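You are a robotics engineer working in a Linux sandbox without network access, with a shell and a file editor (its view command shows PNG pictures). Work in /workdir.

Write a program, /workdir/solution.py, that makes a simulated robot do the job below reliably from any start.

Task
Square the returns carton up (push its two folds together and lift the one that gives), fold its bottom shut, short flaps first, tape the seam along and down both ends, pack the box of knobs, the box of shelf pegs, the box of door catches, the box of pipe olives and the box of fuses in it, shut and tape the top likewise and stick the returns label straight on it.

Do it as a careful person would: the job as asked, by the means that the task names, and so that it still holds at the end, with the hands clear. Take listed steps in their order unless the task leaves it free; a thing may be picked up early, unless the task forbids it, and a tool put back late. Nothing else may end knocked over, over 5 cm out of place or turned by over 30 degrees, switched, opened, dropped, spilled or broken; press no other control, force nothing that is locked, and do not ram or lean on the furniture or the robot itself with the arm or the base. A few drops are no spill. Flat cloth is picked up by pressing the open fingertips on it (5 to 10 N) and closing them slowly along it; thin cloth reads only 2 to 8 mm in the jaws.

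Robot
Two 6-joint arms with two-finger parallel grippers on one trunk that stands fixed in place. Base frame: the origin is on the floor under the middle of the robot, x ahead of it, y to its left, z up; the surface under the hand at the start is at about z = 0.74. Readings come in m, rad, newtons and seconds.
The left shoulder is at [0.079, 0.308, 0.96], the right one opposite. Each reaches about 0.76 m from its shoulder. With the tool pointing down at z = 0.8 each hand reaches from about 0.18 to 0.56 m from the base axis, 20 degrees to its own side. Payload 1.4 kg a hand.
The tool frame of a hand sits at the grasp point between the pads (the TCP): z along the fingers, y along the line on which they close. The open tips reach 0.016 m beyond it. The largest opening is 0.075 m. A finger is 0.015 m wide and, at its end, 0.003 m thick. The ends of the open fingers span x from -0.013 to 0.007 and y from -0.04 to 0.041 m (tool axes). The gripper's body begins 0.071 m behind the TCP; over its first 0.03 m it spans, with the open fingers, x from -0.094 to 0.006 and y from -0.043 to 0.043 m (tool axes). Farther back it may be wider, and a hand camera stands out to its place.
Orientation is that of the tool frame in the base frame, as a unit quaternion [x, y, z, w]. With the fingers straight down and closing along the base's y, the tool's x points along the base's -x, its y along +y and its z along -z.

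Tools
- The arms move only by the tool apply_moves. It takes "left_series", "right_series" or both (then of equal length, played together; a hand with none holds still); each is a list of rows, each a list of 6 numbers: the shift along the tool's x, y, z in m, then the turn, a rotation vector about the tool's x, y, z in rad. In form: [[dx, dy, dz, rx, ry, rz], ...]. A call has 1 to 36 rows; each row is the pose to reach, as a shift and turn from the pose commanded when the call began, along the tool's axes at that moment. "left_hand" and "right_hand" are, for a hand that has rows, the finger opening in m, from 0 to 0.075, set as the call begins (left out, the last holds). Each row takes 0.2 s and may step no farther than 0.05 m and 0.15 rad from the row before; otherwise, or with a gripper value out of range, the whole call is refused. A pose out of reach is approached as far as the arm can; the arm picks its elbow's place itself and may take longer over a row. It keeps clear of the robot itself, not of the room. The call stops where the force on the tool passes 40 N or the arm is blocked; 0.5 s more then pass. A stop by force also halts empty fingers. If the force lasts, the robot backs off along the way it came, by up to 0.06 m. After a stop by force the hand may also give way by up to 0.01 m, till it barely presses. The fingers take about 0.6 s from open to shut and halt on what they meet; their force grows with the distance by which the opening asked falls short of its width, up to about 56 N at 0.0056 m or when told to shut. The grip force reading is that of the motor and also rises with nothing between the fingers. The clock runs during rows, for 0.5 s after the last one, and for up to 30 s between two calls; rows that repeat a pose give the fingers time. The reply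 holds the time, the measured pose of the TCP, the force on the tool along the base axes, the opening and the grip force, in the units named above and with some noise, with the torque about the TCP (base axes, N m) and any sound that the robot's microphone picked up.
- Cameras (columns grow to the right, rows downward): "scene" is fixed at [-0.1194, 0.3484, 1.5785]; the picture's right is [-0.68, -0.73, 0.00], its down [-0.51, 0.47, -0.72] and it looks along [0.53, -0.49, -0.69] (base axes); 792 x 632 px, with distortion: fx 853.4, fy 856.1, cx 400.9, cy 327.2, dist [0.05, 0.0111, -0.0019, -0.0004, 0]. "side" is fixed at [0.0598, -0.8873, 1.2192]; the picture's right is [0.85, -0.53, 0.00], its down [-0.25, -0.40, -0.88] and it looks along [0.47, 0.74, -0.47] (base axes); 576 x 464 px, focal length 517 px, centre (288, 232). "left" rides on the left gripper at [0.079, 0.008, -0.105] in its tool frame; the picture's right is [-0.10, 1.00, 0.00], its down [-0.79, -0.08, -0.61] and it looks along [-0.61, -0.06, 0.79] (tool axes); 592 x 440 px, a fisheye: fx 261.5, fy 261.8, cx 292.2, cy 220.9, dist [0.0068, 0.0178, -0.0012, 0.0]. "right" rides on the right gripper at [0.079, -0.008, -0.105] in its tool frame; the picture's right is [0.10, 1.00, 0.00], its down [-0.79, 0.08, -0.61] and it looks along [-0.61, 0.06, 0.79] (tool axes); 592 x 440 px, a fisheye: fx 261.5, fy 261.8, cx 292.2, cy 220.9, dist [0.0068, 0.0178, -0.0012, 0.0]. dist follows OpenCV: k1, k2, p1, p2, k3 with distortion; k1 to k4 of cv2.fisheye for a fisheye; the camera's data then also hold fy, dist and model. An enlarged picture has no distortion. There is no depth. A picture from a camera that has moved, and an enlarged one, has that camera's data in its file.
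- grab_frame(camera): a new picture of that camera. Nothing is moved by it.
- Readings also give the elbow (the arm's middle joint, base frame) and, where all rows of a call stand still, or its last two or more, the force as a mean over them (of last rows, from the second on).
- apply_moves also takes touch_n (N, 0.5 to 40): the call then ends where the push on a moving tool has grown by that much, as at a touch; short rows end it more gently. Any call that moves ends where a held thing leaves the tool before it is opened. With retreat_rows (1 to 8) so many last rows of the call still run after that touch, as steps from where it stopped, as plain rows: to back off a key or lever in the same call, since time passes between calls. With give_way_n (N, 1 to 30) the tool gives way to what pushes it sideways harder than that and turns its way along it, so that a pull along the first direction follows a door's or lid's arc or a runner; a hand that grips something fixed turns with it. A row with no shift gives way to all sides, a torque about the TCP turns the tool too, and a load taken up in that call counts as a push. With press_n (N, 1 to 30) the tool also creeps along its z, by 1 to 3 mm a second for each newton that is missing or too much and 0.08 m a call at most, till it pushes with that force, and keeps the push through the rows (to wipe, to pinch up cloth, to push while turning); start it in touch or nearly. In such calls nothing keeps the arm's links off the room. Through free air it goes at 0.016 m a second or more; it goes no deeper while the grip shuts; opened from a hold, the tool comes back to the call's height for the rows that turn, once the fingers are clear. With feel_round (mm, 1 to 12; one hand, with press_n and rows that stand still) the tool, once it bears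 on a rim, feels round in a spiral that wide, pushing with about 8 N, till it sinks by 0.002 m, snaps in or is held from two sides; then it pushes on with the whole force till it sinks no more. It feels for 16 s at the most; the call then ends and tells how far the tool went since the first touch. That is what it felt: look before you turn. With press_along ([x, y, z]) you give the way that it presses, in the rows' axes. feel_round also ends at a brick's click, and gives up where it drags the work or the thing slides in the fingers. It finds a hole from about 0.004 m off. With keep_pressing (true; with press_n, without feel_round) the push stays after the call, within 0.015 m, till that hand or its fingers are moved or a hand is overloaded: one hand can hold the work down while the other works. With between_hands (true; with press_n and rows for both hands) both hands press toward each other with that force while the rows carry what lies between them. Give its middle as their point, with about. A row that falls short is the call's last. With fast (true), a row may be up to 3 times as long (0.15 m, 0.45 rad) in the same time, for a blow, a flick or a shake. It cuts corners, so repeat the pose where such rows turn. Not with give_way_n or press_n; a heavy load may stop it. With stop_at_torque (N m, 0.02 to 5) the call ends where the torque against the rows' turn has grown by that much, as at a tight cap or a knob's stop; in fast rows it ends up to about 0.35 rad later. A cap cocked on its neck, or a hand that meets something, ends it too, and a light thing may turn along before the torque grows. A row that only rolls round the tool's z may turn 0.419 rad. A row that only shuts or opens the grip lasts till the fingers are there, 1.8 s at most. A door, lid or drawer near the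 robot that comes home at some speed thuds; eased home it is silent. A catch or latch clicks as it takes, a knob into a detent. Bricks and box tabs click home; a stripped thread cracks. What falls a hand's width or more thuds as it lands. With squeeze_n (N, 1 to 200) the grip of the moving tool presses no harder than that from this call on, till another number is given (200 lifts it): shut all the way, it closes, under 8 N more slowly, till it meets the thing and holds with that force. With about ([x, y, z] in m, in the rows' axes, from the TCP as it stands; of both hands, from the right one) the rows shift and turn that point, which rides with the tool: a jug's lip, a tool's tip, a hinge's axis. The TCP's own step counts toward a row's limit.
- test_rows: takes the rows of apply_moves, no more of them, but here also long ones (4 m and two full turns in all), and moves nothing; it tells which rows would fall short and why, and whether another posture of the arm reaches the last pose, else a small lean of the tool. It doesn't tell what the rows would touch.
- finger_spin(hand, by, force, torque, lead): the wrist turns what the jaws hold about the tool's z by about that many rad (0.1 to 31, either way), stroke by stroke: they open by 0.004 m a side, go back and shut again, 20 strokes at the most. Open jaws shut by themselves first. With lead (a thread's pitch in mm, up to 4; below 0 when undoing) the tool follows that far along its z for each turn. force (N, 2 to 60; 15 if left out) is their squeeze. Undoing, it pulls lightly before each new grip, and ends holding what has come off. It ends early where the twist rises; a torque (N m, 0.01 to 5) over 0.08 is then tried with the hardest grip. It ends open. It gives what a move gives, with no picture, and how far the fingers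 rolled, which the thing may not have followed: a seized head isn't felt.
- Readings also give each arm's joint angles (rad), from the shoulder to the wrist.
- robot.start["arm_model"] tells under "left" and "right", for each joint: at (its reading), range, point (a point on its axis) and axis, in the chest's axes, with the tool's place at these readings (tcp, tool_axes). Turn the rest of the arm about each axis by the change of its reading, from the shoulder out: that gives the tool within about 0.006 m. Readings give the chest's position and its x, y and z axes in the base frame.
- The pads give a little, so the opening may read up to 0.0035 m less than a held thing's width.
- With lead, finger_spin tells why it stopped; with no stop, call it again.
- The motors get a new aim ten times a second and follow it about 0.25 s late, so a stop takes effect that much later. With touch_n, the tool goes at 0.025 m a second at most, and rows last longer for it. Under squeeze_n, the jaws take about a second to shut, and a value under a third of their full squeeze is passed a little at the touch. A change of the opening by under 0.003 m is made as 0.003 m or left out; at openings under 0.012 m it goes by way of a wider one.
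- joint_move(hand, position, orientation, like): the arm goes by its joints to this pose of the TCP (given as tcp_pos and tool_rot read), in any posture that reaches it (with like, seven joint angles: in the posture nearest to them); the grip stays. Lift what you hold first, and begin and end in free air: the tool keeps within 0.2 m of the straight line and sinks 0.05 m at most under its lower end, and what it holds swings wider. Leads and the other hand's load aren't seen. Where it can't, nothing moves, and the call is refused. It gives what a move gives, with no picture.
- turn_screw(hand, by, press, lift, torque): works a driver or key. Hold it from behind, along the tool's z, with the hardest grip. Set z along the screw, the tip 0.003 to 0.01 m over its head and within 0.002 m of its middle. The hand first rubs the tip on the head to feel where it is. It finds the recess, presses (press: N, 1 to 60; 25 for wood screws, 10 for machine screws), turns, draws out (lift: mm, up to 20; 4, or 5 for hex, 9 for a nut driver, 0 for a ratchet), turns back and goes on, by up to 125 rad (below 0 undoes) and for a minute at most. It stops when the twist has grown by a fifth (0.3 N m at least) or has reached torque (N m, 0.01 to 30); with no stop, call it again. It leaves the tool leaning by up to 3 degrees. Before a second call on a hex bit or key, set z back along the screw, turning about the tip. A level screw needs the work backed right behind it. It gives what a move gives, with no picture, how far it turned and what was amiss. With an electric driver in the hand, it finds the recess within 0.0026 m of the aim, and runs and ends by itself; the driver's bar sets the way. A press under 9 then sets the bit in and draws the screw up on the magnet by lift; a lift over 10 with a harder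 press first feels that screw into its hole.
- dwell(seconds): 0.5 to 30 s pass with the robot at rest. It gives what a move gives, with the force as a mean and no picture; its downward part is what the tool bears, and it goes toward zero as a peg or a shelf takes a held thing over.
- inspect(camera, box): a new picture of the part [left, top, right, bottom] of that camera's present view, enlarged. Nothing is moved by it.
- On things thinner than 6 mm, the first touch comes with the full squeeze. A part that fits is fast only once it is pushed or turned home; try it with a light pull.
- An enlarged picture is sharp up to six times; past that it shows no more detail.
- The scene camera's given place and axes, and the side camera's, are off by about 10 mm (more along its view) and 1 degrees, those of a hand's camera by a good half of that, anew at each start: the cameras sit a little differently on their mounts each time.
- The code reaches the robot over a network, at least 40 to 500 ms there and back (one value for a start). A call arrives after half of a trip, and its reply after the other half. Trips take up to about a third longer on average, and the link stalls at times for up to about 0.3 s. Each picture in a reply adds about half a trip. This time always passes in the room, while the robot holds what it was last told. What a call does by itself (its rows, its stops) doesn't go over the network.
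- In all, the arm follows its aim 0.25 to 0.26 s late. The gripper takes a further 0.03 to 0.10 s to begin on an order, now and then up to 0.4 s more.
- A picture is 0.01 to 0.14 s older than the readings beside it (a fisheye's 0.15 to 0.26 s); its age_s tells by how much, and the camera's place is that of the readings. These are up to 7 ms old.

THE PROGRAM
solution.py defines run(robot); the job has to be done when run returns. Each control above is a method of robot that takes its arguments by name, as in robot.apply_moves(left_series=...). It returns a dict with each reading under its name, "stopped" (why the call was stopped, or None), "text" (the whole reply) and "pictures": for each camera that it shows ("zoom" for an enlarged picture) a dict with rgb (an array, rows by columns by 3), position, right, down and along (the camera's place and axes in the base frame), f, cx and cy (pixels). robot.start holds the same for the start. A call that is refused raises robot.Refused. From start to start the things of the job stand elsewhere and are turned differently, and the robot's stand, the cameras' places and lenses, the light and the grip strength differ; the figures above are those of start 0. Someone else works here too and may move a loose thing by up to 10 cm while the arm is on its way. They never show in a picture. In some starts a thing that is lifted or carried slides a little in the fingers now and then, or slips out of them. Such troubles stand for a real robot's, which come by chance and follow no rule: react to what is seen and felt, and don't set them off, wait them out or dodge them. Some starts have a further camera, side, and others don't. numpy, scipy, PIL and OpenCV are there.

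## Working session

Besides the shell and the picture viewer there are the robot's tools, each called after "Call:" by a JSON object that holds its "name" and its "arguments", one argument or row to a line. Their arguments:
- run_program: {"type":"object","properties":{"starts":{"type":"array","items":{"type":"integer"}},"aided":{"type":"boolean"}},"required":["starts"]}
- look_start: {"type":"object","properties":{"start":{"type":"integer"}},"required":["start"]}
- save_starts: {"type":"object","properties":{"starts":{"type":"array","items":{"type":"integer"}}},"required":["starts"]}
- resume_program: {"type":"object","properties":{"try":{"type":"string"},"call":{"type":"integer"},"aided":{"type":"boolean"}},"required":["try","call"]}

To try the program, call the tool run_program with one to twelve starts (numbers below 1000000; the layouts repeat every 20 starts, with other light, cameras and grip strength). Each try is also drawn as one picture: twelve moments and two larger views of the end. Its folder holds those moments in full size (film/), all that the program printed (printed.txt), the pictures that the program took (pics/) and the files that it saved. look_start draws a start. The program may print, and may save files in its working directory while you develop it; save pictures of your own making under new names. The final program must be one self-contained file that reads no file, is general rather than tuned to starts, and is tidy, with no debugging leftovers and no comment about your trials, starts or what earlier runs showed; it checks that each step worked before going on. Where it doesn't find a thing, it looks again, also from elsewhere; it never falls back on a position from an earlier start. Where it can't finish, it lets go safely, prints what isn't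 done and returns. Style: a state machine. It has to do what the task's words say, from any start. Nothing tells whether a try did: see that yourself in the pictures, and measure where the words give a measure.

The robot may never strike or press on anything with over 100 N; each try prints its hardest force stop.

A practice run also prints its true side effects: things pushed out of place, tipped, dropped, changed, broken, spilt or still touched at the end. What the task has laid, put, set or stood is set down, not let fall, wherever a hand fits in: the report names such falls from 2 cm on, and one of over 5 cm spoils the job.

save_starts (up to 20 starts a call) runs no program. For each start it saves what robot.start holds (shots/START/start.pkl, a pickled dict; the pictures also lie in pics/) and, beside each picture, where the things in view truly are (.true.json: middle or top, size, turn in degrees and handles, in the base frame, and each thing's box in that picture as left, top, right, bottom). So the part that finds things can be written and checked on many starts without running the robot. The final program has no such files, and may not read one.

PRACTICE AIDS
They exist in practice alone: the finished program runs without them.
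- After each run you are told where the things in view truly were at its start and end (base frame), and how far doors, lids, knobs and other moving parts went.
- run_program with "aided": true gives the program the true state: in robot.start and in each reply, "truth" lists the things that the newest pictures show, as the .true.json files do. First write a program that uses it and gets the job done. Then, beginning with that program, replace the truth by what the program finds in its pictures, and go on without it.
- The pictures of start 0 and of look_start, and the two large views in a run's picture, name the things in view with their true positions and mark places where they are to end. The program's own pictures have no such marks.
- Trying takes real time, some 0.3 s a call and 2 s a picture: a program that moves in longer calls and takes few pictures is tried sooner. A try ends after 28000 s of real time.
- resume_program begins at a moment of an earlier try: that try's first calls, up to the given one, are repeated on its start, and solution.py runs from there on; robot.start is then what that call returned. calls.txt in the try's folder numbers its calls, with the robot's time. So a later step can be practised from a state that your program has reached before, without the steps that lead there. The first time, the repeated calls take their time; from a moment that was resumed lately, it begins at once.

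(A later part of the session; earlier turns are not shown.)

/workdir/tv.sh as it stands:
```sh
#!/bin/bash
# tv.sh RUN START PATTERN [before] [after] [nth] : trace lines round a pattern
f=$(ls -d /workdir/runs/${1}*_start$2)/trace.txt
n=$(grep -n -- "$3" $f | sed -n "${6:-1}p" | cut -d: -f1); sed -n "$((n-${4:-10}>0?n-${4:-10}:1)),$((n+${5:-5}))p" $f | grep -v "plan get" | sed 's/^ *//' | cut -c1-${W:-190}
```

```bash
cd /workdir && W=200 ./tv.sh 081 333 "was blocked" 18 45 | cut -c1-200
```

```text
[216] t=348.6 l p=[379,-90,958] e=[-2,3,-3] a=0 F=[-3,3,-2] w=0 r p=[471,-191,964] e=[2,2,1] a=0 F=[-1,0,1] w=0
tips [72. 70.] [0.062 0.066]
[217] t=350.4 l p=[379,-90,918] e=[-5,6,-9] a=2 F=[2,-2,3] w=0 r p=[459,-193,921] e=[-6,-4,-9] a=2 F=[-1,0,2] w=0
tips [110. 108.] [0.06 0.07]
[218] t=352.1 l p=[373,-84,892] e=[1,-2,3] a=1 F=[3,-3,4] w=0 r p=[475,-203,891] e=[-2,0,0] a=0 F=[0,2,1] w=0
tips [134. 137.] [0.066 0.067]
[219] t=353.5 l p=[375,-85,897] e=[17,-19,23] a=7 F=[5,-4,4] w=0 r p=[487,-217,879] e=[-4,2,1] a=0 F=[-4,3,1] w=0
tips [129. 156.] [0.065 0.067]
[220] t=355.2 l p=[371,-80,897] e=[12,-13,21] a=5 F=[6,-7,7] w=0 r p=[484,-210,882] e=[-6,8,4] a=2 F=[-8,3,2] w=0
tips [133. 149.] [0.06  0.068]
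[221] t=356.9 l p=[369,-76,897] e=[11,-10,22] a=5 F=[8,-10,9] w=0 r p=[481,-206,884] e=[-11,13,6] a=3 F=[-9,4,4] w=0
tips [135. 144.] [0.057 0.07 ]
[222] t=358.4 l p=[370,-78,897] e=[12,-12,22] a=5 F=[10,-10,8] w=0 r p=[482,-208,881] e=[-9,11,4] a=2 F=[-10,6,2] w=0
tips [134. 147.] [0.058 0.07 ]
[223] t=359.7 l p=[371,-79,897] e=[13,-13,22] a=5 F=[8,-12,8] w=0 r p=[483,-209,879] e=[-9,10,1] a=2 F=[-9,6,4] w=0
tips [133. 149.] [0.059 0.072]
[224] t=361.2 l p=[371,-80,897] e=[13,-14,22] a=5 F=[10,-11,7] w=0 r p=[482,-211,877] e=[-10,8,0] a=2 F=[-8,8,2] w=0
tips [132. 151.] [0.06  0.072]
[225] t=364.1 l p=[380,-90,903] e=[9,-9,16] a=4 F=[0,0,0] w=0 r p=[476,-203,878] e=[-15,15,0] a=4 F=[0,1,1] w=0 | stopped: stopped in row 7 (left hand): the arm was blocked (hand on something outside)
tips [129. 146.] [0.065 0.076]
[228] t=368.7 l p=[380,-92,954] e=[0,0,-8] a=1 F=[0,1,-2] w=0 r p=[469,-192,964] e=[0,1,-1] a=0 F=[-2,1,-1] w=0
[229] t=370.3 l p=[376,-74,1014] e=[-1,-2,-5] a=0 F=[0,1,-1] w=0 r p=[467,-209,1014] e=[0,2,2] a=1 F=[-2,0,-2] w=0
[231] t=373.2 l p=[375,14,1077] e=[1,2,-2] a=1 F=[1,0,0] w=0 r p=[360,-169,1045] e=[-1,0,-1] a=0 F=[2,0,1] w=0
see watch [235] sc+si+le+ri share 0.94 m 0.94 n 929 0.98/0.93/0.91/0.96 p [ 0.428 -0.141  0.876] wall [ 0.363 -0.198  0.876] yaw -46.0 up 1.00 corner 88 flaps [97, -2, 83, -2] TRUE [0.365, -0.197, 0.8
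=== BOTTOM_LONG call 235 t=373.2 real 448
pinch 1 left 0.0152 [0.1   0.    0.074] [-0.98  0.   -0.17]
plan bend a flap: 0.0152 (1 of 1)
[237] t=380.4 l p=[393,24,1008] e=[-1,1,0] a=0 F=[1,0,2] w=50
see watch [241] sc+si+le+ri share 0.96 m 0.96 n 848 0.98/0.96/0.95/0.95 p [ 0.428 -0.14   0.876] wall [ 0.363 -0.198  0.876] yaw -45.9 up 1.00 corner 88 flaps [98, -2, 84, -2] TRUE [0.365, -0.197, 0.8
[242] t=385.2 l p=[424,-9,998] e=[0,0,-3] a=1 F=[-3,1,0] w=50
[243] t=387.9 l p=[425,-10,1000] e=[1,-1,-1] a=0 F=[-2,0,-1] w=3/53
[244] t=394.9 l p=[376,-56,966] e=[-1,-1,0] a=1 F=[2,-2,4] w=3/53
[245] t=397.4 l p=[400,-33,993] e=[-1,0,-1] a=0 F=[-2,2,-1] w=50
[246] t=399.0 l p=[368,-5,1003] e=[0,-2,1] a=0 F=[1,-1,0] w=50
see watch [250] sc+si+le+ri share 0.96 m 0.96 n 946 0.98/0.94/0.98/0.93 p [ 0.428 -0.138  0.877] wall [ 0.363 -0.196  0.876] yaw -46.2 up 1.00 corner 88 flaps [98, 29, 84, -2] TRUE [0.365, -0.194, 0.8
pinch 3 left 0.0152 [-0.1    0.     0.074] [ 0.98  0.   -0.17]
plan bend a flap: 0.0152 (1 of 1)
[252] t=405.1 l p=[258,-95,1008] e=[-2,0,-1] a=0 F=[0,0,0] w=50
see watch [256] sc+si+le+ri share 0.95 m 0.95 n 956 0.99/0.91/0.98/0.93 p [ 0.428 -0.138  0.877] wall [ 0.363 -0.196  0.877] yaw -46.2 up 1.00 corner 88 flaps [99, 29, 84, -2] TRUE [0.365, -0.194, 0.8
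[257] t=409.8 l p=[291,-123,998] e=[-1,3,-3] a=0 F=[-2,2,0] w=50
[258] t=412.6 l p=[292,-125,1000] e=[0,1,-1] a=0 F=[-1,0,0] w=3/53
[259] t=419.4 l p=[338,-81,966] e=[-1,0,0] a=1 F=[1,-1,4] w=3/53
[260] t=422.1 l p=[317,-102,993] e=[1,0,-1] a=1 F=[0,0,-2] w=50
[261] t=423.7 l p=[288,-70,1003] e=[0,-2,2] a=1 F=[1,-2,-1] w=50
see watch [265] sc+si+le+ri share 0.94 m 0.94 n 995 0.96/0.94/0.97/0.91 p [ 0.422 -0.138  0.876] wall [ 0.359 -0.198  0.877] yaw -46.1 up 1.00 corner 90 flaps [98, 25, 85, 28] TRUE [0.362, -0.196, 0.8
plan push two flaps in: 0.0318 (1 of 1)
[267] t=433.1 l p=[485,-32,1023] e=[-1,1,0] a=0 q=0.79/0.77 F=[-4,0,-1] w=0 r p=[320,-191,1032] e=[-1,-1,0] a=0 F=[0,2,0] w=0
see watch [271] sc+si+le+ri share 0.93 m 0.93 n 849 0.97/0.92/0.89/0.92 p [ 0.422 -0.138  0.876] wall [ 0.359 -0.198  0.876] yaw -46.1 up 1.00 corner 90 flaps [99, 25, 85, 29] TRUE [0.362, -0.196, 0.8
[272] t=438.0 l p=[479,-72,1005] e=[0,-1,5] a=1 F=[0,0,0] w=0 r p=[354,-189,1001] e=[-1,1,-1] a=0 F=[0,1,1] w=0
tips [13. 13.] [0.071 0.065]
[273] t=439.8 l p=[452,-94,983] e=[-5,-1,-3] a=1 F=[2,2,2] w=0 r p=[378,-164,987] e=[1,4,-1] a=1 F=[-3,-3,1] w=0
tips [48. 46.] [0.067 0.068]
[274] t=441.4 l p=[449,-105,969] e=[7,3,14] a=2 F=[3,2,6] w=0 r p=[394,-153,963] e=[2,1,5] a=1 F=[-3,-1,4] w=0
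tips [62. 72.] [0.065 0.07 ]
[275] t=443.0 l p=[445,-109,954] e=[5,1,17] a=3 F=[2,0,6] w=0 r p=[399,-148,950] e=[5,4,10] a=3 F=[0,0,6] w=0
tips [76. 83.] [0.064 0.073]
[276] t=444.4 l p=[445,-110,940] e=[5,0,4] a=1 F=[-1,1,6] w=0 r p=[399,-149,948] e=[5,3,9] a=2 F=[0,-1,5] w=0
tips [89. 85.] [0.063 0.073]
[277] t=446.8 l p=[445,-110,940] e=[5,0,3] a=1 F=[0,1,7] w=0 r p=[399,-149,948] e=[5,3,9] a=2 F=[1,-1,5] w=0
tips [89. 85.] [0.063 0.072]
[278] t=449.2 l p=[468,-81,994] e=[0,1,-2] a=0 F=[-5,2,-1] w=0 r p=[366,-177,998] e=[0,2,0] a=0 F=[0,1,-1] w=0
[279] t=450.8 l p=[475,-39,1016] e=[0,0,-4] a=0 F=[-1,0,-1] w=0 r p=[340,-179,1051] e=[0,0,-1] a=0 F=[0,-1,-2] w=0
[281] t=453.3 l p=[417,-31,1024] e=[1,-1,-2] a=0 F=[1,-1,2] w=0 r p=[271,-192,1083] e=[-1,0,-1] a=0 F=[-1,0,-1] w=0
see watch [285] sc+si+le+ri share 0.93 m 0.93 n 1004 0.99/0.96/0.88/0.89 p [ 0.426 -0.14   0.877] wall [ 0.362 -0.199  0.877] yaw -47.1 up 1.00 corner 90 flaps [99, 51, 88, 50] TRUE [0.365, -0.197, 0.
```

```bash
cd /workdir && sed -n '/def choose_site/,$p' src/j_carton.py | head -420
```

```text
    def choose_site(self, ideal, behind):
        """A place for the carton near the ideal ones (a table of x, y and heading), with some room behind."""
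        (front, _), _ = self.table
        xs, ys, yaws = ideal
        x, y, yaw = choices(xs[0] + np.arange(-0.03, 0.1, 0.005), ys[0] + np.arange(-0.07, 0.07, 0.005), np.arange(-66, -40, 2))
        sites = lying(x, y, TABLE, rad(yaw))
        foot = at(sites, vec(*choices((-1, 1), (-1, 1)), 0)[:, 0] * (LENGTH / 2, WIDTH / 2, 0))
        swing = at(sites, ground((-0.13, 0.13), (-0.1, behind), 0.05, 0.02).reshape(-1, 3))
        fixed = off_blocks(swing, self.blocks((*FIXTURES, "carton", *BOXES))).min(1)
        cost = (np.abs(x - xs[0]) + 0.7 * np.abs(y - np.interp(x, xs, ys)) + 0.002 * np.abs(yaw - np.interp(x, xs, yaws)))[:, 0]
        cost += 5 * np.maximum(front - 0.03 - foot[..., 0].min(1), 0) + 5 * np.maximum(0.015 - fixed, 0)
        site = sites[np.argmin(cost), 0]
        note("site", origin(site).round(3), deg(yaw_of(axis(site, 0))).round(), cost.min().round(3))  # DEV
        return site

    def keep_out(self):
        """Where no box may lie while the carton is squared, stood up and turned over."""
        wall = level(self.carton.wall(3) @ pose(R=rot(X, -SHUT)), TABLE)
        way = between(wall @ pose((0.03, 0.03, 0)), self.bottom_site, np.linspace(0.3, 1, 4))
        return [block(wall @ pose((-LENGTH / 2 - 0.02, 0, 0)), 0.05, 0.07, 0.2), *(block(T, 0.26, 0.19, 0.2) for T in way),
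                block(wall @ pose((LENGTH / 2 + WIDTH + 0.03, -0.05, 0)), 0.1, 0.25, 0.2),
                block(self.bottom_site @ pose((0, 0.02, 0)), 0.28, 0.25, 0.2), block(self.top_site, 0.29, 0.23, 0.2),
                block(self.bottom_site @ pose((0.15, 0, 0)), 0.2, 0.2, 0.2)]

    def plan_squaring(self):
        """How far the carton is shifted, how far off the folds the fingers come down, how they lean and where they bear."""
        carton, others = self.carton, self.blocks((*FIXTURES, "carton"))
        u = axis(carton.T, 0)
        shifts = np.arange(0, 0.13, 0.02)
        bent = Carton(carton.T, rad(140))
        bent = bent.placed(shifted(bent.T, origin(carton.wall(3)) - origin(bent.wall(3))))
        P = np.concatenate([at(T, vec(*choices(*[np.linspace(-1, 1, 9)] * 2), 0)[:, 0, [0, 2, 1]] * half)
                            for T, half in bent.blocks()[6:9]])
        room = off_blocks(P + times(shifts, u)[:, None], others).min(1)
        shift = shifts[np.argmax(np.minimum(room, 0.02) - 0.01 * np.abs(shifts - 0.02))]
        left_lean, left_out, right_out, place, off = choices((15, 23, 31, 39), (0.1, 0.3, 0.5), (0.1, 0.25, 0.4, 0.55),
                                                             (0, -0.025, 0.025), (0.014, 0.007))
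        angle = np.array([2, 21, 45, SHIFT_AT, SHIFT_AT, 85, 105, 105, 137])
        moved = shift * vec(0, 0, 0, 0, 1, 1, 1, 1, 1) - vec(0, 0, 0, 0.008, 0.01, 0.02, 0.03, 0, 0)
        fingers = fold_fingers(carton, angle, moved, left_lean, left_out, right_out, place,
                               vec(FOLD_PUSH, HARD_PUSH - 2, 7, 5.5, 5.5, 5.5, 5.5, 5.5, 6))
        before = fold_fingers(carton, angle[:1], 0, left_lean, left_out, right_out, place, off=off)
        scores = []
        for hand, (poses, push) in fingers.items():
            count = len(angle) - (hand == "left")
            poses, push = chained(raised(before[hand][0], 0.04), poses[:, :count]), np.insert(push[:count], 0, 0, 0)
            scores.append(self.rate(hand, poses, but=("table", "carton"), gripped=self.room["table"],
                                    wrench=np.hstack([push, 0 * push])))
        cost = 0.0004 * (left_lean - 15) + 0.004 * (left_out + right_out) + 0.08 * np.abs(place) - 0.3 * off
        k = best(np.minimum(np.min(scores, 0), 0.012) - cost[:, 0] + self.whim(len(cost)) + 0.008, "square the carton")
        note("  squaring", shift, off[k], left_lean[k], left_out[k], right_out[k], place[k], scores[0][k].round(3), scores[1][k].round(3))  # DEV
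        return shift, off[k, 0], [v[k, 0] for v in (left_lean, left_out, right_out, place)]

    def open_out(self):
        """Pushes the flat carton's folds together, lifts the right one, and bends the corners well past square.
        Half open, the carton is shifted to where it has room for that."""
        shift, off, style = self.plan_squaring()

        def fingers(angle, force=0.0, moved=0.0, hands=HANDS, **more):
            found = fold_fingers(carton, np.atleast_1d(angle).astype(float), moved, *style, force, **more)
            return {hand: Path(*found[hand]) for hand in hands}

        def follow(angles, moved=0.0):
            force = np.minimum(FOLD_PUSH, 5 / np.sin(rad(np.minimum(angles, 65))))
            self.move(fingers(angles, force, moved), speed=0.05, turn=0.4)
            for hand in HANDS:
                if norm(self.off_course(hand)) > 0.07:
                    raise Trouble(f"the {hand} finger has lost its fold")

        def span():
            return norm(at(self.arms["left"].now, TIP) - at(self.arms["right"].now, TIP))

        carton = self.carton
        start = max(deg(carton.corner), 2)
        self.travel({hand: raised(path.poses[0], 0.05) for hand, path in fingers(start, off=off).items()}, dict.fromkeys(HANDS, 0))
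        self.confirm_carton()
        carton = self.carton
        self.move({hand: raised(path.poses, vec(0.03, 0.005)) for hand, path in fingers(start, off=off).items()})
        self.settle(*HANDS)
        if max(self.off_course(hand)[2] for hand in HANDS) > 0.012:
            raise Trouble("a finger doesn't get down beside its fold")
        self.move({hand: raised(path.poses, -0.002) for hand, path in fingers(start, off=0.7 * off).items()}, speed=0.05)
        self.move(fingers(start, 3), speed=0.05)
        flat = span()
        for most in (HARD_PUSH, HARD_PUSH + 3, HARD_PUSH + 6) if start < 10 else ():
            follow(np.linspace(2, 12, 5))
            self.move(fingers(vec(15, 18, 21, 24, 27), vec(18, most - 4, most, most - 5, 12)), speed=0.15, brief=True)
            follow(np.linspace(30, 42, 5))
            note("  span", round(flat, 4), round(span(), 4))  # DEV
            if span() < flat - 0.008:
                break
        else:
            if start < 10:
                raise Trouble("neither fold gives")
        u = axis(carton.T, 0)
        self.eyes.expect(self.lying_tube(shifted(carton.wall(3), shift * u), rad(85)), carton_doubt(0.012, 0.06, 0.08))
        first, pause = 45 if start < 10 else start, max(start, SHIFT_AT)
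        follow(np.hstack([np.linspace(first, pause, 8), np.linspace(pause, 105, 14)]), shift * np.repeat((0, 1), (8, 14)))
        lag = (self.off_course("right") - self.off_course("left")) @ u
        note("  lag", round(lag, 4))  # DEV
        if lag > 0.05:
            self.move(fingers(105, 5.5, shift + min(lag - 0.03, 0.035), ["left"]), speed=0.05)
        left = self.arms["left"].now
        self.move({"left": chained(shifted(left, 0.02 * (Z - u)), shifted(left, 0.14 * Z - 0.1 * u))})
        most = 137 + 2 * min(self.tries[self.state], 3)
        self.move(fingers(np.arange(105, most + 1, 2), 6, shift, ["right"], steep=75), speed=0.05, hold=10)
        angles = np.arange(most, 84, -4)
        self.move(fingers(angles, np.interp(angles, (90, most), (0, 6)), shift, ["right"], steep=75), speed=0.06)
        self.move({"right": shifted(self.arms["right"].goal, 0.05 * Z + 0.03 * u)})

    def lying_tube(self, wall, corner):
        tube = Carton(self.carton.T, corner)
        return tube.placed(shifted(tube.T, origin(wall) - origin(tube.wall(3))))

    def shapes(self):
        carton = self.carton
        bends = (2, 16, 32, 50, 68, 85, 102) if self.state <= State.STAND and not self.on_end() else ()
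        rolls = (0, 1) if State.STAND <= self.state < State.BOTTOM_TAPE else ()
        rolls = (0, 1, 2, -1, 0.8, -0.8) if self.state is State.TURN else rolls
        return [carton, *(self.lying_tube(carton.wall(3), rad(bend)) for bend in bends),
                *(carton.placed(level(carton.T, TABLE) @ pose(R=rot(X, k * SHUT))).grounded() for k in rolls)]

    def square(self):
        if self.carton.corner < rad(78):
            self.open_out()
            self.stand_back()
            self.watch(sure=0.8)
        if self.carton.corner < rad(78):
            raise Trouble("the carton isn't square")

    def tipping(self, tilt, low, high):
        """The lying tube's poses as it is tipped onto its far end by some angles (degrees) and carried to the site."""
        edge = vec(0, -WIDTH / 2 - BOARD, -HINGE[1] - FLAP)
        start = lying(*at(self.carton.T, edge)[:2], TABLE, yaw_of(axis(self.carton.T, 0)))
        s = np.clip((tilt - low) / (high - low), 0, 1)
        foot = raised(between(start, self.site @ pose(edge * Y), s), np.interp(s, (0, 0.2, 0.8, 1), (0, 0.015, 0.015, 0)))
        return foot @ pose(R=rot(X, rad(90 - tilt))) @ pose(-edge)

    def standing(self, grip, tilt, low, high):
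        """The tool's poses on the uppermost flap as the tube is tipped. It turns only from low to high."""
        flap = inv(self.carton.T) @ self.carton.flap(1, self.carton.flaps[1, 1])
        turned, placed = (self.tipping(t, low, high) @ flap @ grip for t in (np.clip(tilt, low, high), tilt))
        return pose(origin(placed), turned[..., :3, :3])

    def plan_standing(self):
        grips, cost = flap_pinches(1, np.arange(-60, 61, 10))
        plans = []
        for hand, low, high in [(hand, low, high) for hand in HANDS for low in (15, 28, 38) for high in (70, 80)]:
            room = 1
            for tilt in (0, low, (low + high) / 2, high, 90):
                poses = self.standing(grips, np.array([tilt], float), low, high)
                solid, flap = apart(self.carton.placed(self.tipping(tilt, low, high)), 1)
                poses = chained(backed(poses, 0.04), poses) if tilt in (0, 90) else poses
                room = np.minimum(room, self.rate(hand, poses, 0.04, ["carton"], solid, gripped=flap))
            score = np.minimum(room, 0.015) - 1.5 * cost + 0.0001 * (high - low) - 0.005 * (low > 30) + self.whim(len(cost))
            plans.append((score.max(), hand, grips[np.argmax(score), 0], low, high))
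        return plans[best(np.array([plan[0] for plan in plans]) + 0.006, "stand the carton up")][1:]

    def stand(self):
        """Stands the tube on its top flaps, by its uppermost bottom flap. That is pinched for the middle part
        of the way; before and after, it lies loosely between the fingers."""
        hand, grip, low, high = self.plan_standing()
        note("  stand", hand, low, high, origin(grip).round(3), axis(grip, 2).round(2))  # DEV

        def poses(*tilts):
            return self.standing(grip, np.hstack(tilts).astype(float), low, high)

        tilts = np.linspace(0, 90, 7)
        self.approach(hand, chained(backed(poses(0), 0.045), poses(tilts)), 0.06,
                      sweep=[hull(T) for T in self.tipping(tilts, low, high)])
        self.confirm_carton()
        self.move({hand: chained(backed(poses(0), 0.03), poses(0))}, speed=0.08)
        self.move({hand: poses(3)}, speed=0.03, grip={hand: 0.022 if low < 30 else 0.03})
        self.move({hand: poses(np.linspace(3, low, 6))}, speed=0.06, grip={hand: 0}, squeeze_n=10)
        self.pinch(hand)
        self.arms[hand].take(CARTON_WEIGHT, at(inv(poses(low)[0]), origin(self.tipping(low, low, high))))
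        self.move({hand: poses(np.linspace(low, high, 11)[1:-1])}, turn=0.5)
        self.arms[hand].let_go()
        self.move({hand: poses(high)}, speed=0.04)
        self.move({hand: poses(np.linspace(high, 90, 6))}, speed=0.06, grip={hand: 0.024})
        self.move({hand: backed(poses(90), 0.045)}, speed=0.06, grip={hand: 0.06})
        upright = Carton(self.tipping(90, low, high), self.carton.corner)
        self.eyes.expect(upright, carton_doubt(0.012, 0.08, 0.06, dict.fromkeys(LONG, 0.1)))
        self.stand_back()
        self.watch()
        if not self.on_end():
            raise Trouble("the carton hasn't stayed on end")

    def on_end(self):
        return axis(self.carton.T, 2)[2] > 0.9

    def pinch(self, hand):
        self.grip({hand: 0}, squeeze_n=40)
        if not 0.0009 < self.arms[hand].width < 0.008:
            raise Trouble(f"the {hand} hand has missed the flap")

    def plan_pinch(self, side, cartons):
        """The hand and the grip that can follow a flap through some states of the carton."""
        grips, cost = flap_pinches(side, np.arange(-90, 91, 10))
        plans = []
        for hand in HANDS:
            room = 1
            for carton in cartons:
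                poses = carton.flap(side, carton.flaps[1, side]) @ grips
                solid, flap = apart(carton, side)
                poses, width = (chained(backed(poses, 0.045), poses), 0.04) if carton is cartons[0] else (poses, 0)
                room = np.minimum(room, self.rate(hand, poses, width, ["carton"], solid + self.load(), gripped=flap))
            score = np.minimum(room, 0.015) - cost
            plans.append((score.max() + 0.006, hand, grips[np.argmax(score), 0]))
        plan = max(plans, key=lambda plan: plan[0])
        note("  pinch", side, plan[1], round(plan[0], 4), origin(plan[2]).round(3), axis(plan[2], 2).round(2))  # DEV
        return plan

    def take_flap(self, hand, side, grip, later, sweep=()):
        """Pinches a flap, with the other arm clear of the poses that are to follow."""
        def pinching():
            return self.carton.flap(side, self.carton.flaps[1, side]) @ grip

        self.approach(hand, chained(backed(pinching(), 0.045), later), 0.05, sweep=sweep)
        self.confirm_carton()
        self.move({hand: chained(backed(pinching(), 0.03), pinching())}, speed=0.08)
        self.pinch(hand)

    def set_at(self, site):
        """The carton as it would stand at a place on the table."""
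        return self.carton.placed(raised(site, origin(self.carton.T)[2] - TABLE))

    def draw_to(self, goal):
        """Draws the carton to where it is to stand: by a long flap or, if it is shut, between two fingertips."""
        def on_way(share):
            return self.carton.placed(between(self.carton.T, goal.T, share))

        if self.least(LONG) > 70:
            return self.slide(goal)
        plans = [(*self.plan_pinch(side, [self.carton, on_way(0.5), goal]), side) for side in LONG]
        _, hand, grip, side = plans[best(np.array([plan[0] for plan in plans]), "draw the carton into place")]
        self.take_flap(hand, side, grip, goal.flap(side, self.carton.flaps[1, side]) @ grip, goal.blocks())
        way = np.array([on_way(share).flap(side, self.carton.flaps[1, side]) @ grip for share in np.linspace(0, 1, 6)])
        self.move({hand: way}, speed=0.06, turn=0.4, hold=1)
        self.move({hand: backed(way[-1], 0.045)}, speed=0.06, grip={hand: 0.05})
        self.eyes.expect(on_way(1), carton_doubt(0.01, 0.06, 0.04, {side: 0.1}))
        self.watch()

    def overhang(self, carton):
        return self.table[0][0] - corners(carton.blocks()[::3])[:, 0].min()

    def draw_off(self, name):
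        """Draws the carton away from a box, if that lets a hand get at the box."""
        goals = [self.carton.placed(T) for T in shifted(self.carton.T, 0.045 * heading(rad(np.arange(0, 360, 30))))]
        score = [min(off_blocks(spread(goal.blocks()[::3]), self.blocks((*FIXTURES, "carton"))).min(), 0.04 - self.overhang(goal),
                     max(self.reach_of(hand, name, self.things[name].T[None], ANY_LEAN, but=["carton"], solid=goal.blocks())[0]
                         for hand in HANDS)) for goal in goals]
        if max(score) > 0.004:
            self.draw_to(goals[int(np.argmax(score))])

    def centre(self):
        """Draws the carton to the site, unless it is there."""
        for _ in range(3):
            goal = self.set_at(self.site)
            distance, angle = gap(self.carton.T, goal.T)
            if (max(distance, 0.15 * angle) < (0.016 if self.tries[self.state] else 0.028)
                    and self.overhang(self.carton) < max(0.035, self.overhang(goal) + 0.01)):
                return
            self.draw_to(goal)

    def bend(self, side, angles):
        """Pinches a flap and turns it to the first of some angles (degrees) that a hand can reach, so that its crease gives."""
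        start = self.carton.flaps[1, side]
        for angle in rad(angles):
            score, hand, grip = self.plan_pinch(side, [self.carton.folded([side], a) for a in np.linspace(start, angle, 3)])
            if score > 0.004:
                break
        best(np.array([score]), "bend a flap")
        rest, (down, twist) = max(0.43 * angle, 0), [(4, 0.3), (5, 0.45)][side % 2]
        self.take_flap(hand, side, grip, self.carton.flap(side, np.linspace(start, angle, 3)) @ grip)
        hinge = np.sign(angle) * axis(self.carton.hinge(side), 0)
        poses = self.carton.flap(side, np.linspace(self.carton.flaps[1, side], angle, 12)[1:]) @ grip
        self.move({hand: Path(poses, -down * Z, NOWHERE, -twist * hinge)}, speed=0.05, turn=0.45, hold=3)
        loose = self.carton.flap(side, rest) @ grip
        self.move({hand: loose}, speed=0.06, grip={hand: 0.05})
        self.move({hand: backed(loose, 0.045)})
        self.eyes.expect(self.carton.folded([side], rest), carton_doubt(0.008, 0.06, 0.05, {side: 0.15}))
        self.watch()

    def plan_push(self, sides, angles):
        """For each hand, the tool axes with which its fingertip can push its flap through some angles."""
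        carton, found = self.carton, {}
        R = aimed(*choices(rad(np.arange(-180, 180, 20)), rad(np.arange(10, 61, 10)), rad(np.arange(-180, 180, 30))))
        for hand, side in sides.items():
            poses = tip_at(flap_tips(carton, side, angles), R)
            room = self.rate(hand, backed(poses[:, :1], 0.05))
            for i, angle in enumerate(angles):
                bent = carton.folded(sides.values(), rad(angle + 8)).blocks()
                room = np.minimum(room, self.rate(hand, poses[:, i:i + 1], but=["carton"], touched=bent + self.load()))
            score = np.minimum(room, 0.015) + 0.004 * np.minimum(R[:, 0, :, 2] @ axis(carton.wall(side), 1), 0.5) + self.whim(len(R))
            keep = np.argsort(-score)[:200:2]
            arm = self.arms[hand]
            found[hand] = R[keep, 0], score[keep], arm.balls(arm.linkage.inverse(poses[keep])[0], 0)
        (left, left_score, (P, radii)), (right, right_score, (others, _)) = found["left"], found["right"]
        wide = radii + 0.018 * (np.arange(len(radii)) < BODY.start)
        room = np.array([np.minimum(off_balls(own, wide, others, radii), off_balls(own, radii, others, wide)).min(-1) for own in P])
        score = np.minimum(np.minimum.outer(left_score, right_score), room - 0.006) + 0.2 * np.add.outer(left_score, right_score)
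        i, j = np.unravel_index(np.argmax(score), score.shape)
        return score[i, j], {"left": left[i], "right": right[j]}

    def push_pair(self, pair, most, rest):
        """Pushes two opposite flaps in together, to some angle (degrees), and lets them spring back."""
        start = deg(min(self.carton.flaps[1, side] for side in pair)) - 12
        sides = dict(zip(HANDS, sorted(pair, key=lambda side: -origin(self.carton.wall(side))[1])))
        score, R = self.plan_push(sides, np.linspace(start, min(most, 135), 4))
        best(np.array([score + 0.008]), "push two flaps in")

        def fingers(angles, forces=(0.0, 0.0)):
            return {hand: Path(tip_at(flap_tips(self.carton, side, row), R[hand]),
                               times(force, axis(self.carton.flap(side, rad(row)), 1)))
                    for (hand, side), row, force in zip(sides.items(), angles * np.ones((2, 1)), forces)}

        def reached():
            _, y, z = np.transpose([at(inv(self.carton.hinge(side)) @ self.arms[hand].now, TIP) for hand, side in sides.items()])
            note("    tips", (deg(np.arctan2(y, z)) + 3.5).round(), np.hypot(y, z).round(3))  # DEV
            return deg(np.arctan2(y, z)) + 3.5

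        self.travel({hand: backed(path.poses[0], 0.045) for hand, path in fingers(vec(start)).items()}, dict.fromkeys(HANDS, 0))
        self.confirm_carton()
        self.move(fingers(vec(start)))
        aim, angle, forces = start, np.full(2, start), np.full(2, 4.0)
        with contextlib.suppress(Blocked):
            for _ in range(12):
                before, angle = angle, reached()
                stalled = (aim == most) & (angle < before + 2) & ((angle > most - 10) | (forces > 7))
                if np.all((angle > most - 4) | stalled):
                    break
                forces = np.clip(forces + 10 * rad(aim - angle - 4), 2, 10)
                angles = np.linspace(min(max(angle.min(), aim - 10), most), min(most, angle.min() + 30), 7)[1:]
                self.move(fingers(angles, forces), speed=0.09)
                aim = angles[-1]
            self.move(fingers(np.minimum(aim, angle + 8)[:, None], forces), hold=6)
        back = np.linspace(reached(), rest - 25, 12).T
        self.move(fingers(back, np.interp(back, (rest, most), (0, 2))))
        self.eyes.expect(self.carton.folded(pair, rad(rest)), carton_doubt(0.008, 0.06, 0.05, dict.fromkeys(pair, 0.1)))
        self.retreat(HANDS)
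        self.stand_back()
        self.watch()

    def least(self, pair):
        return deg(min(self.carton.flaps[1, side] for side in pair))

    def straighten(self):
        """Bends back the flaps that lean over the opening."""
        for angle in (-20, -40):
            for side in range(4):
                if self.least([side]) > 14:
                    self.bend(side, [angle, angle / 2])

    def fold_short(self):
        """Folds the short flaps so far past shut that they stay level."""
        self.centre()
        for side in SHORT:
            if self.least([side]) < 12:
                self.bend(side, [45])
        for most in (149, 160):
            if self.least(SHORT) < 84:
                self.push_pair(SHORT, most, 0.59 * most)
        if self.least(SHORT) < 80:
            raise Trouble("the short flaps don't stay down")

    def fold_long(self):
        """Folds the long flaps so far that one hand can hold both down."""
        self.centre()
        for side in LONG:
            if self.least([side]) < 12:
                self.bend(side, [58, 45])
        if self.least(LONG) < 44:
            self.push_pair(LONG, 92, 52)
        if self.least(LONG) < 40:
            raise Trouble("the long flaps don't stay folded")

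    def plan_clasp(self, lines, half=END):
        """How well two fingertips can press on opposite walls of the carton along some lines, and a function that
        gives each hand's poses and push for that. A tip is to touch with one corner only: an edge creeps as the wall turns."""
        R = aimed(*choices(rad(np.arange(-180, 180, 15)), rad(np.arange(20, 81, 10)), rad(np.arange(-180, 180, 30))))
        chosen, scores = {}, []
        for hand, arm in self.arms.items():
            room, strain = self.rate(hand, wall_finger(hand, R, half, lines[[0, -1]], off=0.03)[0], but=["carton"]), 0.7
            for line in lines[:, None]:
                poses, push = wall_finger(hand, R, half, line, CLASP)
                wrench, walls = np.hstack([push, 0 * push]), [block(line[0], 2 * half - BOARD, 0.3, 0.3)]
                room = np.minimum(room, self.rate(hand, poses, but=["carton"], touched=walls, wrench=wrench))
                strain = np.maximum(strain, arm.strain(poses, arm.bearing(poses, wrench)[1])[:, 0])
            x, y, z = np.abs(axis(lines[0], 0) @ R[:, 0]).T
            score = np.minimum(room, 0.012) + 0.01 * z + 0.03 * np.minimum(np.minimum(x, y), 0.3) - 0.02 * strain + self.whim(len(R))
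            k = int(np.argmax(np.where(room > 0, score, -1)))
            chosen[hand] = R[k, 0]
            scores.append(room[k])
            note("  clasp", hand, room[k].round(3), strain[k].round(2), R[k, 0, :, 2].round(2), x[k].round(2), y[k].round(2))  # DEV
        return min(scores), lambda hand, *how: wall_finger(hand, chosen[hand], half, *how)

    def clasp(self, fingers, line):
        """Presses a fingertip on either side of the carton, where a line in its frame comes out.
        If one of them slides off its spot under the load, it is set on again with a lead."""
        self.travel({hand: fingers(hand, self.carton.T @ line, 0, 0.03)[0] for hand in HANDS}, dict.fromkeys(HANDS, 0))
        self.confirm_carton()
        line = self.carton.T @ line
        self.carry(fingers, line, 0, 0.01, speed=0.1)
        self.settle(*HANDS)
        for last in (False, False, True):
            self.carry(fingers, line, 0)
            self.carry(fingers, line)
            misses = [along(line, (0, 1, 1) * along(inv(line), at(arm.now, TIP) - at(arm.goal, TIP))) for arm in self.arms.values()]
            note("  clasp misses", (1000 * np.array(misses)).round(1).tolist())  # DEV
            if last or np.max(np.abs(misses) * (0.6, 0.6, 1)) < 0.004:
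                return
            self.carry(fingers, line, 0, 0.008, speed=0.08)
            for arm, miss in zip(self.arms.values(), misses):
                arm.trim = arm.trim - arm.linkage.step(arm.meant, np.append(np.clip(miss, -0.008, 0.008), NOWHERE))
            self.carry(fingers, line, 0, 0.006)

    def carry(self, fingers, lines, force=CLASP, off=0.0, speed=0.05, hold=0):
        self.move({hand: Path(*fingers(hand, lines.reshape(-1, 4, 4), force, off)) for hand in HANDS}, speed, hold=hold)
```

```bash
cd /workdir && W=200 ./tv.sh 081 333 "TROUBLE TURN" 22 50 | cut -c1-200; sed -n '/def carry/,$p' src/j_carton.py
```

```text
=== TURN call 421 t=666.8 real 836
clasp left 0.017 0.7 [ 0.43 -0.75 -0.5 ] 0.31 0.44
clasp right 0.011 0.7 [ 0.24  0.91 -0.34] 0.27 0.82
plan turn the carton over: 0.0108 (1 of 1)
[423] t=673.5 l p=[326,16,878] e=[0,0,0] a=0 F=[0,0,2] w=0 r p=[466,-342,926] e=[0,0,0] a=0 F=[-3,3,1] w=0
[425] t=677.0 l p=[295,-34,844] e=[-1,1,-1] a=0 F=[0,-1,0] w=0 r p=[507,-284,843] e=[0,0,1] a=0 F=[0,1,-2] w=0
see watch [429] sc+si+le+ri share 0.94 m 0.94 n 506 0.91/1.00/0.86/0.98 p [ 0.425 -0.141  0.876] wall [ 0.489 -0.082  0.876] yaw -47.0 up -1.00 corner 90 flaps [0, 2, 0, 0] TRUE [0.363, -0.199, 0.876]
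see rival [429] sc+si+le+ri share 0.81 m 0.81 n 593 0.76/0.84/0.69/0.94 p [ 0.425 -0.141  0.792] wall [ 0.362 -0.2    0.792] yaw -47.2 up 1.00 corner 90 flaps [0, 1, 1, 1] TRUE [0.363, -0.199, 0.876] 
[430] t=681.6 l p=[310,-47,842] e=[1,1,-2] a=0 F=[-2,2,0] w=0 r p=[492,-268,838] e=[-2,1,-4] a=1 F=[1,-1,0] w=0
[431] t=683.0 l p=[309,-49,842] e=[-1,0,-2] a=0 F=[0,1,-1] w=0 r p=[493,-268,844] e=[-1,1,2] a=0 F=[0,0,0] w=0
[432] t=684.4 l p=[314,-54,842] e=[-3,2,-2] a=1 F=[-2,2,0] w=0 r p=[489,-265,843] e=[2,-3,1] a=1 F=[3,-2,-1] w=0
[433] t=687.0 l p=[312,-55,839] e=[-5,1,-5] a=1 F=[-7,8,0] w=0 r p=[490,-264,842] e=[3,-2,0] a=2 F=[6,-6,-1] w=0
clasp misses [[-1.8, -1.7, -5.3], [0.6, 0.6, -0.5]]
[434] t=689.0 l p=[308,-50,842] e=[-3,0,-2] a=1 F=[0,-1,-1] w=0 r p=[492,-267,847] e=[-1,0,5] a=1 F=[-2,0,0] w=0
[435] t=690.1 l p=[309,-49,844] e=[-3,3,0] a=1 F=[0,-1,0] w=0 r p=[490,-267,844] e=[-2,-1,2] a=0 F=[1,-1,0] w=0
[436] t=691.3 l p=[313,-52,846] e=[-3,4,2] a=1 F=[-2,2,0] w=0 r p=[488,-264,844] e=[1,-2,1] a=1 F=[2,-2,-2] w=0
[437] t=693.7 l p=[313,-51,843] e=[-3,5,-1] a=1 F=[-7,7,1] w=0 r p=[488,-264,842] e=[1,-2,0] a=2 F=[6,-6,-1] w=0
clasp misses [[0.5, 0.4, -1.7], [-0.1, -0.1, -0.5]]
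[438] t=698.1 l p=[374,-39,973] e=[21,-17,55] a=11 F=[1,-1,-1] w=0 r p=[493,-199,922] e=[-30,28,6] a=10 F=[1,0,-1] w=0
[440] t=702.2 l p=[317,-131,973] e=[19,-22,59] a=12 F=[-1,2,0] w=0 r p=[430,-306,924] e=[-22,23,13] a=10 F=[-2,2,-1] w=0
[442] t=708.5 l p=[428,-68,934] e=[32,-36,97] a=19 F=[0,0,5] w=0 r p=[516,-217,841] e=[-35,34,7] a=12 F=[2,0,0] w=0
[443] t=711.7 l p=[423,-32,940] e=[45,-24,104] a=21 F=[-1,1,0] w=0 r p=[568,-273,844] e=[0,2,10] a=1 F=[0,0,0] w=0 | stopped: stopped in row 8 (left hand): the arm was blocked (hand on something outsi
!!! TROUBLE TURN stopped in row 8 (left hand): the arm was blocked (hand on something outside)
[446] t=715.2 l p=[420,-30,933] e=[0,0,0] a=0 F=[0,0,-1] w=0 r p=[569,-274,844] e=[0,-1,0] a=0 F=[2,-1,0] w=0
[447] t=716.8 l p=[420,-30,933] e=[0,0,0] a=0 F=[0,0,1] w=0
[448] t=718.4 l p=[401,0,978] e=[2,-2,-1] a=0 F=[1,-2,0] w=0
=== TURN call 448 t=718.4 real 900
[450] t=722.2 l p=[357,24,955] e=[0,2,-2] a=0 F=[-1,0,-2] w=0 r p=[389,-266,1019] e=[-3,0,-2] a=1 F=[2,-2,2] w=0
see watch [454] sc+si+le+ri share 0.37 m 0.37 n 750 0.42/0.28/0.40/0.36 p [ 0.444 -0.163  0.794] wall [ 0.377 -0.219  0.794] yaw -51.3 up 1.00 corner 91 flaps [1, -1, 4, 5] TRUE [0.413, -0.049, 0.792]
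see seek [456] sc+si+le+ri share 0.96 m 0.96 n 535 0.99/0.94/0.99/0.93 p [ 0.373 -0.129  0.792] wall [ 0.336 -0.207  0.792] yaw -25.6 up 1.00 corner 90 flaps [1, -2, 3, 0] TRUE [0.413, -0.049, 0.792] 
see rival [456] sc+si+le+ri share 0.89 m 0.89 n 481 0.96/0.86/0.83/0.94 p [ 0.373 -0.127  0.878] wall [ 0.411 -0.049  0.878] yaw -25.1 up -1.00 corner 90 flaps [-1, -3, 1, -1] TRUE [0.413, -0.049, 0.7
=== TURN call 456 t=722.2 real 913
=== PACK call 456 t=722.2 real 913
pinch 1 right 0.0203 [0.    0.    0.074] [-0.34  0.   -0.94]
pinch 3 right 0.021 [0.    0.    0.074] [ 0.  0. -1.]
plan draw the carton into place: 0.0210 (2 of 2)
[458] t=730.3 r p=[335,-206,962] e=[0,2,1] a=0 F=[1,1,2] w=50
see watch [462] sc+si+le+ri share 0.96 m 0.96 n 734 0.94/1.00/1.00/0.90 p [ 0.373 -0.129  0.791] wall [ 0.336 -0.208  0.792] yaw -25.5 up 1.00 corner 90 flaps [1, -1, 4, -1] TRUE [0.413, -0.049, 0.792
[463] t=735.0 r p=[334,-207,919] e=[-1,2,3] a=0 F=[0,0,1] w=50
[464] t=738.2 r p=[334,-207,917] e=[-2,1,0] a=0 F=[0,1,0] w=3/53
[465] t=741.6 r p=[388,-209,917] e=[-3,0,1] a=1 F=[-2,0,-2] w=3/53
[466] t=743.5 r p=[389,-210,958] e=[-2,0,-3] a=0 F=[0,0,0] w=50
see watch [470] sc+si+le+ri share 0.94 m 0.94 n 761 0.95/0.98/0.87/0.93 p [ 0.458 -0.156  0.791] wall [ 0.391 -0.211  0.791] yaw -51.4 up 1.00 corner 90 flaps [1, -1, 5, -1] TRUE [0.528, -0.1, 0.792] 
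packing knobs 0.1031 (12, np.float64(0.0029456428772805174))
[472] t=750.1 l p=[278,74,973] e=[-1,2,2] a=0 F=[1,0,1] w=0
[474] t=754.8 r p=[378,160,845] e=[-6,5,1] a=1 q=0.51/0.50 F=[-4,-4,-1] w=71
see confirm knobs [477] sc+si+ri share 1.00 m 1.05 n 88 1.00/1.00 p [0.38  0.165 0.759] yaw 124.2 TRUE [0.373, 0.157, 0.758] -56.0 0
[478] t=758.5 r p=[379,162,802] e=[-4,0,-12] a=1 q=0.58/0.57 F=[3,3,0] w=71
[479] t=759.9 r p=[385,164,823] e=[2,2,9] a=1 q=0.55/0.55 F=[-4,-4,0] w=71
[480] t=761.3 r p=[382,160,809] e=[-1,-2,-4] a=1 q=0.56/0.57 F=[0,0,0] w=71
[481] t=762.7 r p=[384,163,815] e=[2,1,2] a=0 q=0.55/0.55 F=[-1,-2,-1] w=71
[482] t=764.2 r p=[382,166,775] e=[2,0,1] a=0 q=0.64/0.66 F=[0,0,2] w=71
[483] t=765.6 r p=[376,165,770] e=[-4,0,-3] a=1 q=0.64/0.66 F=[-4,-4,1] w=71
[484] t=767.0 r p=[379,166,769] e=[-1,0,-4] a=0 q=0.64/0.66 F=[2,3,1] w=71
[485] t=768.5 r p=[378,163,771] e=[-2,-2,-3] a=1 q=0.65/0.67 F=[3,3,0] w=71
[486] t=771.9 r p=[378,164,778] e=[-2,-1,5] a=0 q=0.66/0.67 F=[2,3,-1] w=44/13
[487] t=773.5 r p=[387,169,850] e=[4,8,26] a=3 q=0.50/0.52 F=[-2,-3,0] w=44/12
[489] t=779.2 r p=[459,-100,988] e=[0,0,0] a=0 F=[2,2,0] w=44/13
[491] t=782.1 r p=[470,-146,991] e=[-1,1,3] a=0 F=[0,0,-1] w=44/13
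see watch [495] sc+si+le+ri share 0.40 m 0.40 n 692 0.36/0.39/0.32/0.49 p [ 0.458 -0.158  0.793] wall [ 0.39  -0.211  0.793] yaw -52.4 up 1.00 corner 91 flaps [2, 0, 6, -2] TRUE [0.557, -0.17, 0.792] 
see seek [497] sc+si+le+ri share 0.87 m 0.87 n 512 0.94/0.89/0.77/0.83 p [ 0.485 -0.22   0.792] wall [ 0.415 -0.271  0.792] yaw -54.3 up 1.00 corner 90 flaps [2, 1, 8, 0] TRUE [0.557, -0.17, 0.792] ya
!!! TROUBLE PACK the carton has moved
[498] t=788.6 l p=[277,76,973] e=[0,1,2] a=0 F=[1,-2,-1] w=0 r p=[469,-146,994] e=[0,0,3] a=0 F=[-2,-1,-2] w=44/13
[499] t=790.1 l p=[276,76,973] e=[-1,1,2] a=0 F=[0,-1,0] w=0
[500] t=792.3 r p=[470,-146,994] e=[0,0,4] a=0 F=[-1,-1,-2] w=44/12
[502] t=797.7 l p=[285,485,995] e=[0,0,0] a=0 F=[-2,-2,-2] w=0
[504] t=799.6 l p=[272,499,999] e=[2,-1,-1] a=0 F=[-2,-1,-2] w=0
[506] t=805.4 r p=[391,87,856] e=[0,0,0] a=0 q=0.68/0.65 F=[-2,-1,-1] w=44/12
[508] t=808.0 r p=[386,162,831] e=[3,2,3] a=1 q=0.52/0.50 F=[-3,-3,0] w=44/13
[509] t=809.6 r p=[378,162,770] e=[-2,-3,-16] a=1 q=0.62/0.63 F=[4,5,-1] w=44/14
[510] t=811.0 r p=[381,166,778] e=[1,0,3] a=1 q=0.66/0.66 F=[4,4,3] w=44/12
[511] t=812.9 r p=[379,164,772] e=[-1,-1,-3] a=0 q=0.69/0.66 F=[-1,0,1] w=72
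[512] t=814.9 r p=[391,171,861] e=[6,12,13] a=5 q=0.48/0.36 F=[-3,-5,0] w=72
    def carry(self, fingers, lines, force=CLASP, off=0.0, speed=0.05, hold=0):
        self.move({hand: Path(*fingers(hand, lines.reshape(-1, 4, 4), force, off)) for hand in HANDS}, speed, hold=hold)

    def unclasp(self, fingers, line, carton):
        self.eyes.expect(carton, carton_doubt(0.012, 0.06, 0.01, dict.fromkeys(range(4), 0.07)))
        self.carry(fingers, line, 0, 0.03, speed=0.06)
        self.stand_back()
        self.watch()

    def slide(self, goal):
        """Slides the shut carton over the table, held by its ends or by its long walls."""
        way = between(self.carton.T, goal.T, np.linspace(0, 1, 7))
        plans = [(*self.plan_clasp(way[::3] @ line, half), line)
                 for line, half in ((pose(), END), (pose(R=rot(Z, -SHUT)), WIDTH / 2 + BOARD))]
        _, fingers, line = plans[best(np.array([plan[0] for plan in plans]), "slide the carton into place")]
        self.clasp(fingers, line)
        self.carry(fingers, way @ line, hold=2)
        self.unclasp(fingers, goal.T @ line, goal)

    def turn_over(self):
        """Lifts the carton between two fingertips that lie toward its open end, so that it swings round,
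        carries it to the site and rolls it down onto its taped bottom. While it stands on its flaps,
        the fingertips lie a little to one side, so that it tips."""
        def lifting():
            start = self.carton.T @ pivot
            height = origin(start)[2]
            return level(start, height) @ pose(vec(0, way * vec(0, 0.015, 0.035, 0.05), vec(0, 0.37, 0.66, 1) * (TABLE + radius + 0.026 - height)))

        way = -1 if axis(self.carton.T, 2) @ axis(self.top_site, 1) > 0.5 else 1
        aside, up = 0.024 * (axis(self.carton.T, 2)[2] < -0.5), 0.04
        pivot, edge = pose((0, way * aside, up)), WIDTH / 2 + BOARD / 2
        radius, last = math.hypot(edge + aside, LID + up), math.atan2(edge + aside, LID + up)
        arc, radii = last * vec(-0.2, 0, 0.25, 0.5, 0.75, 1), radius + vec(0.024, 0.01, -0.003, -0.006, -0.006, -0.005)
        for farther in (0.015, 0, 0.03):
            down = self.top_site @ pose(vec(0, way * (radii * np.sin(arc) - edge) + farther * (way > 0), radii * np.cos(arc)))
            down = chained(down, self.top_site @ pose((0, way * aside, LID + up - 0.004)))
            score, fingers = self.plan_clasp(chained(lifting()[[0, -1]], down[[0, 3, -2, -1]]))
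            if score > 0.003:
                break
        best(np.array([score]), "turn the carton over")
        self.clasp(fingers, pivot)
        self.carry(fingers, lifting()[1:], speed=0.04, hold=4)
        self.hanging()  # DEV
        self.carry(fingers, between(lifting()[-1], down[0], vec(0.5, 1)), speed=0.06)
        self.hanging()  # DEV
        self.carry(fingers, down[1:], speed=0.045)
        self.unclasp(fingers, down[-1], self.carton.placed(self.top_site).grounded())

    def hanging(self):  # DEV
        os.makedirs("see", exist_ok=True); cv2.imwrite(f"see/{self.calls():04d}_hang.jpg", self.robot.grab_frame(camera="scene")["pictures"]["scene"]["rgb"][:, :, ::-1])  # DEV
```

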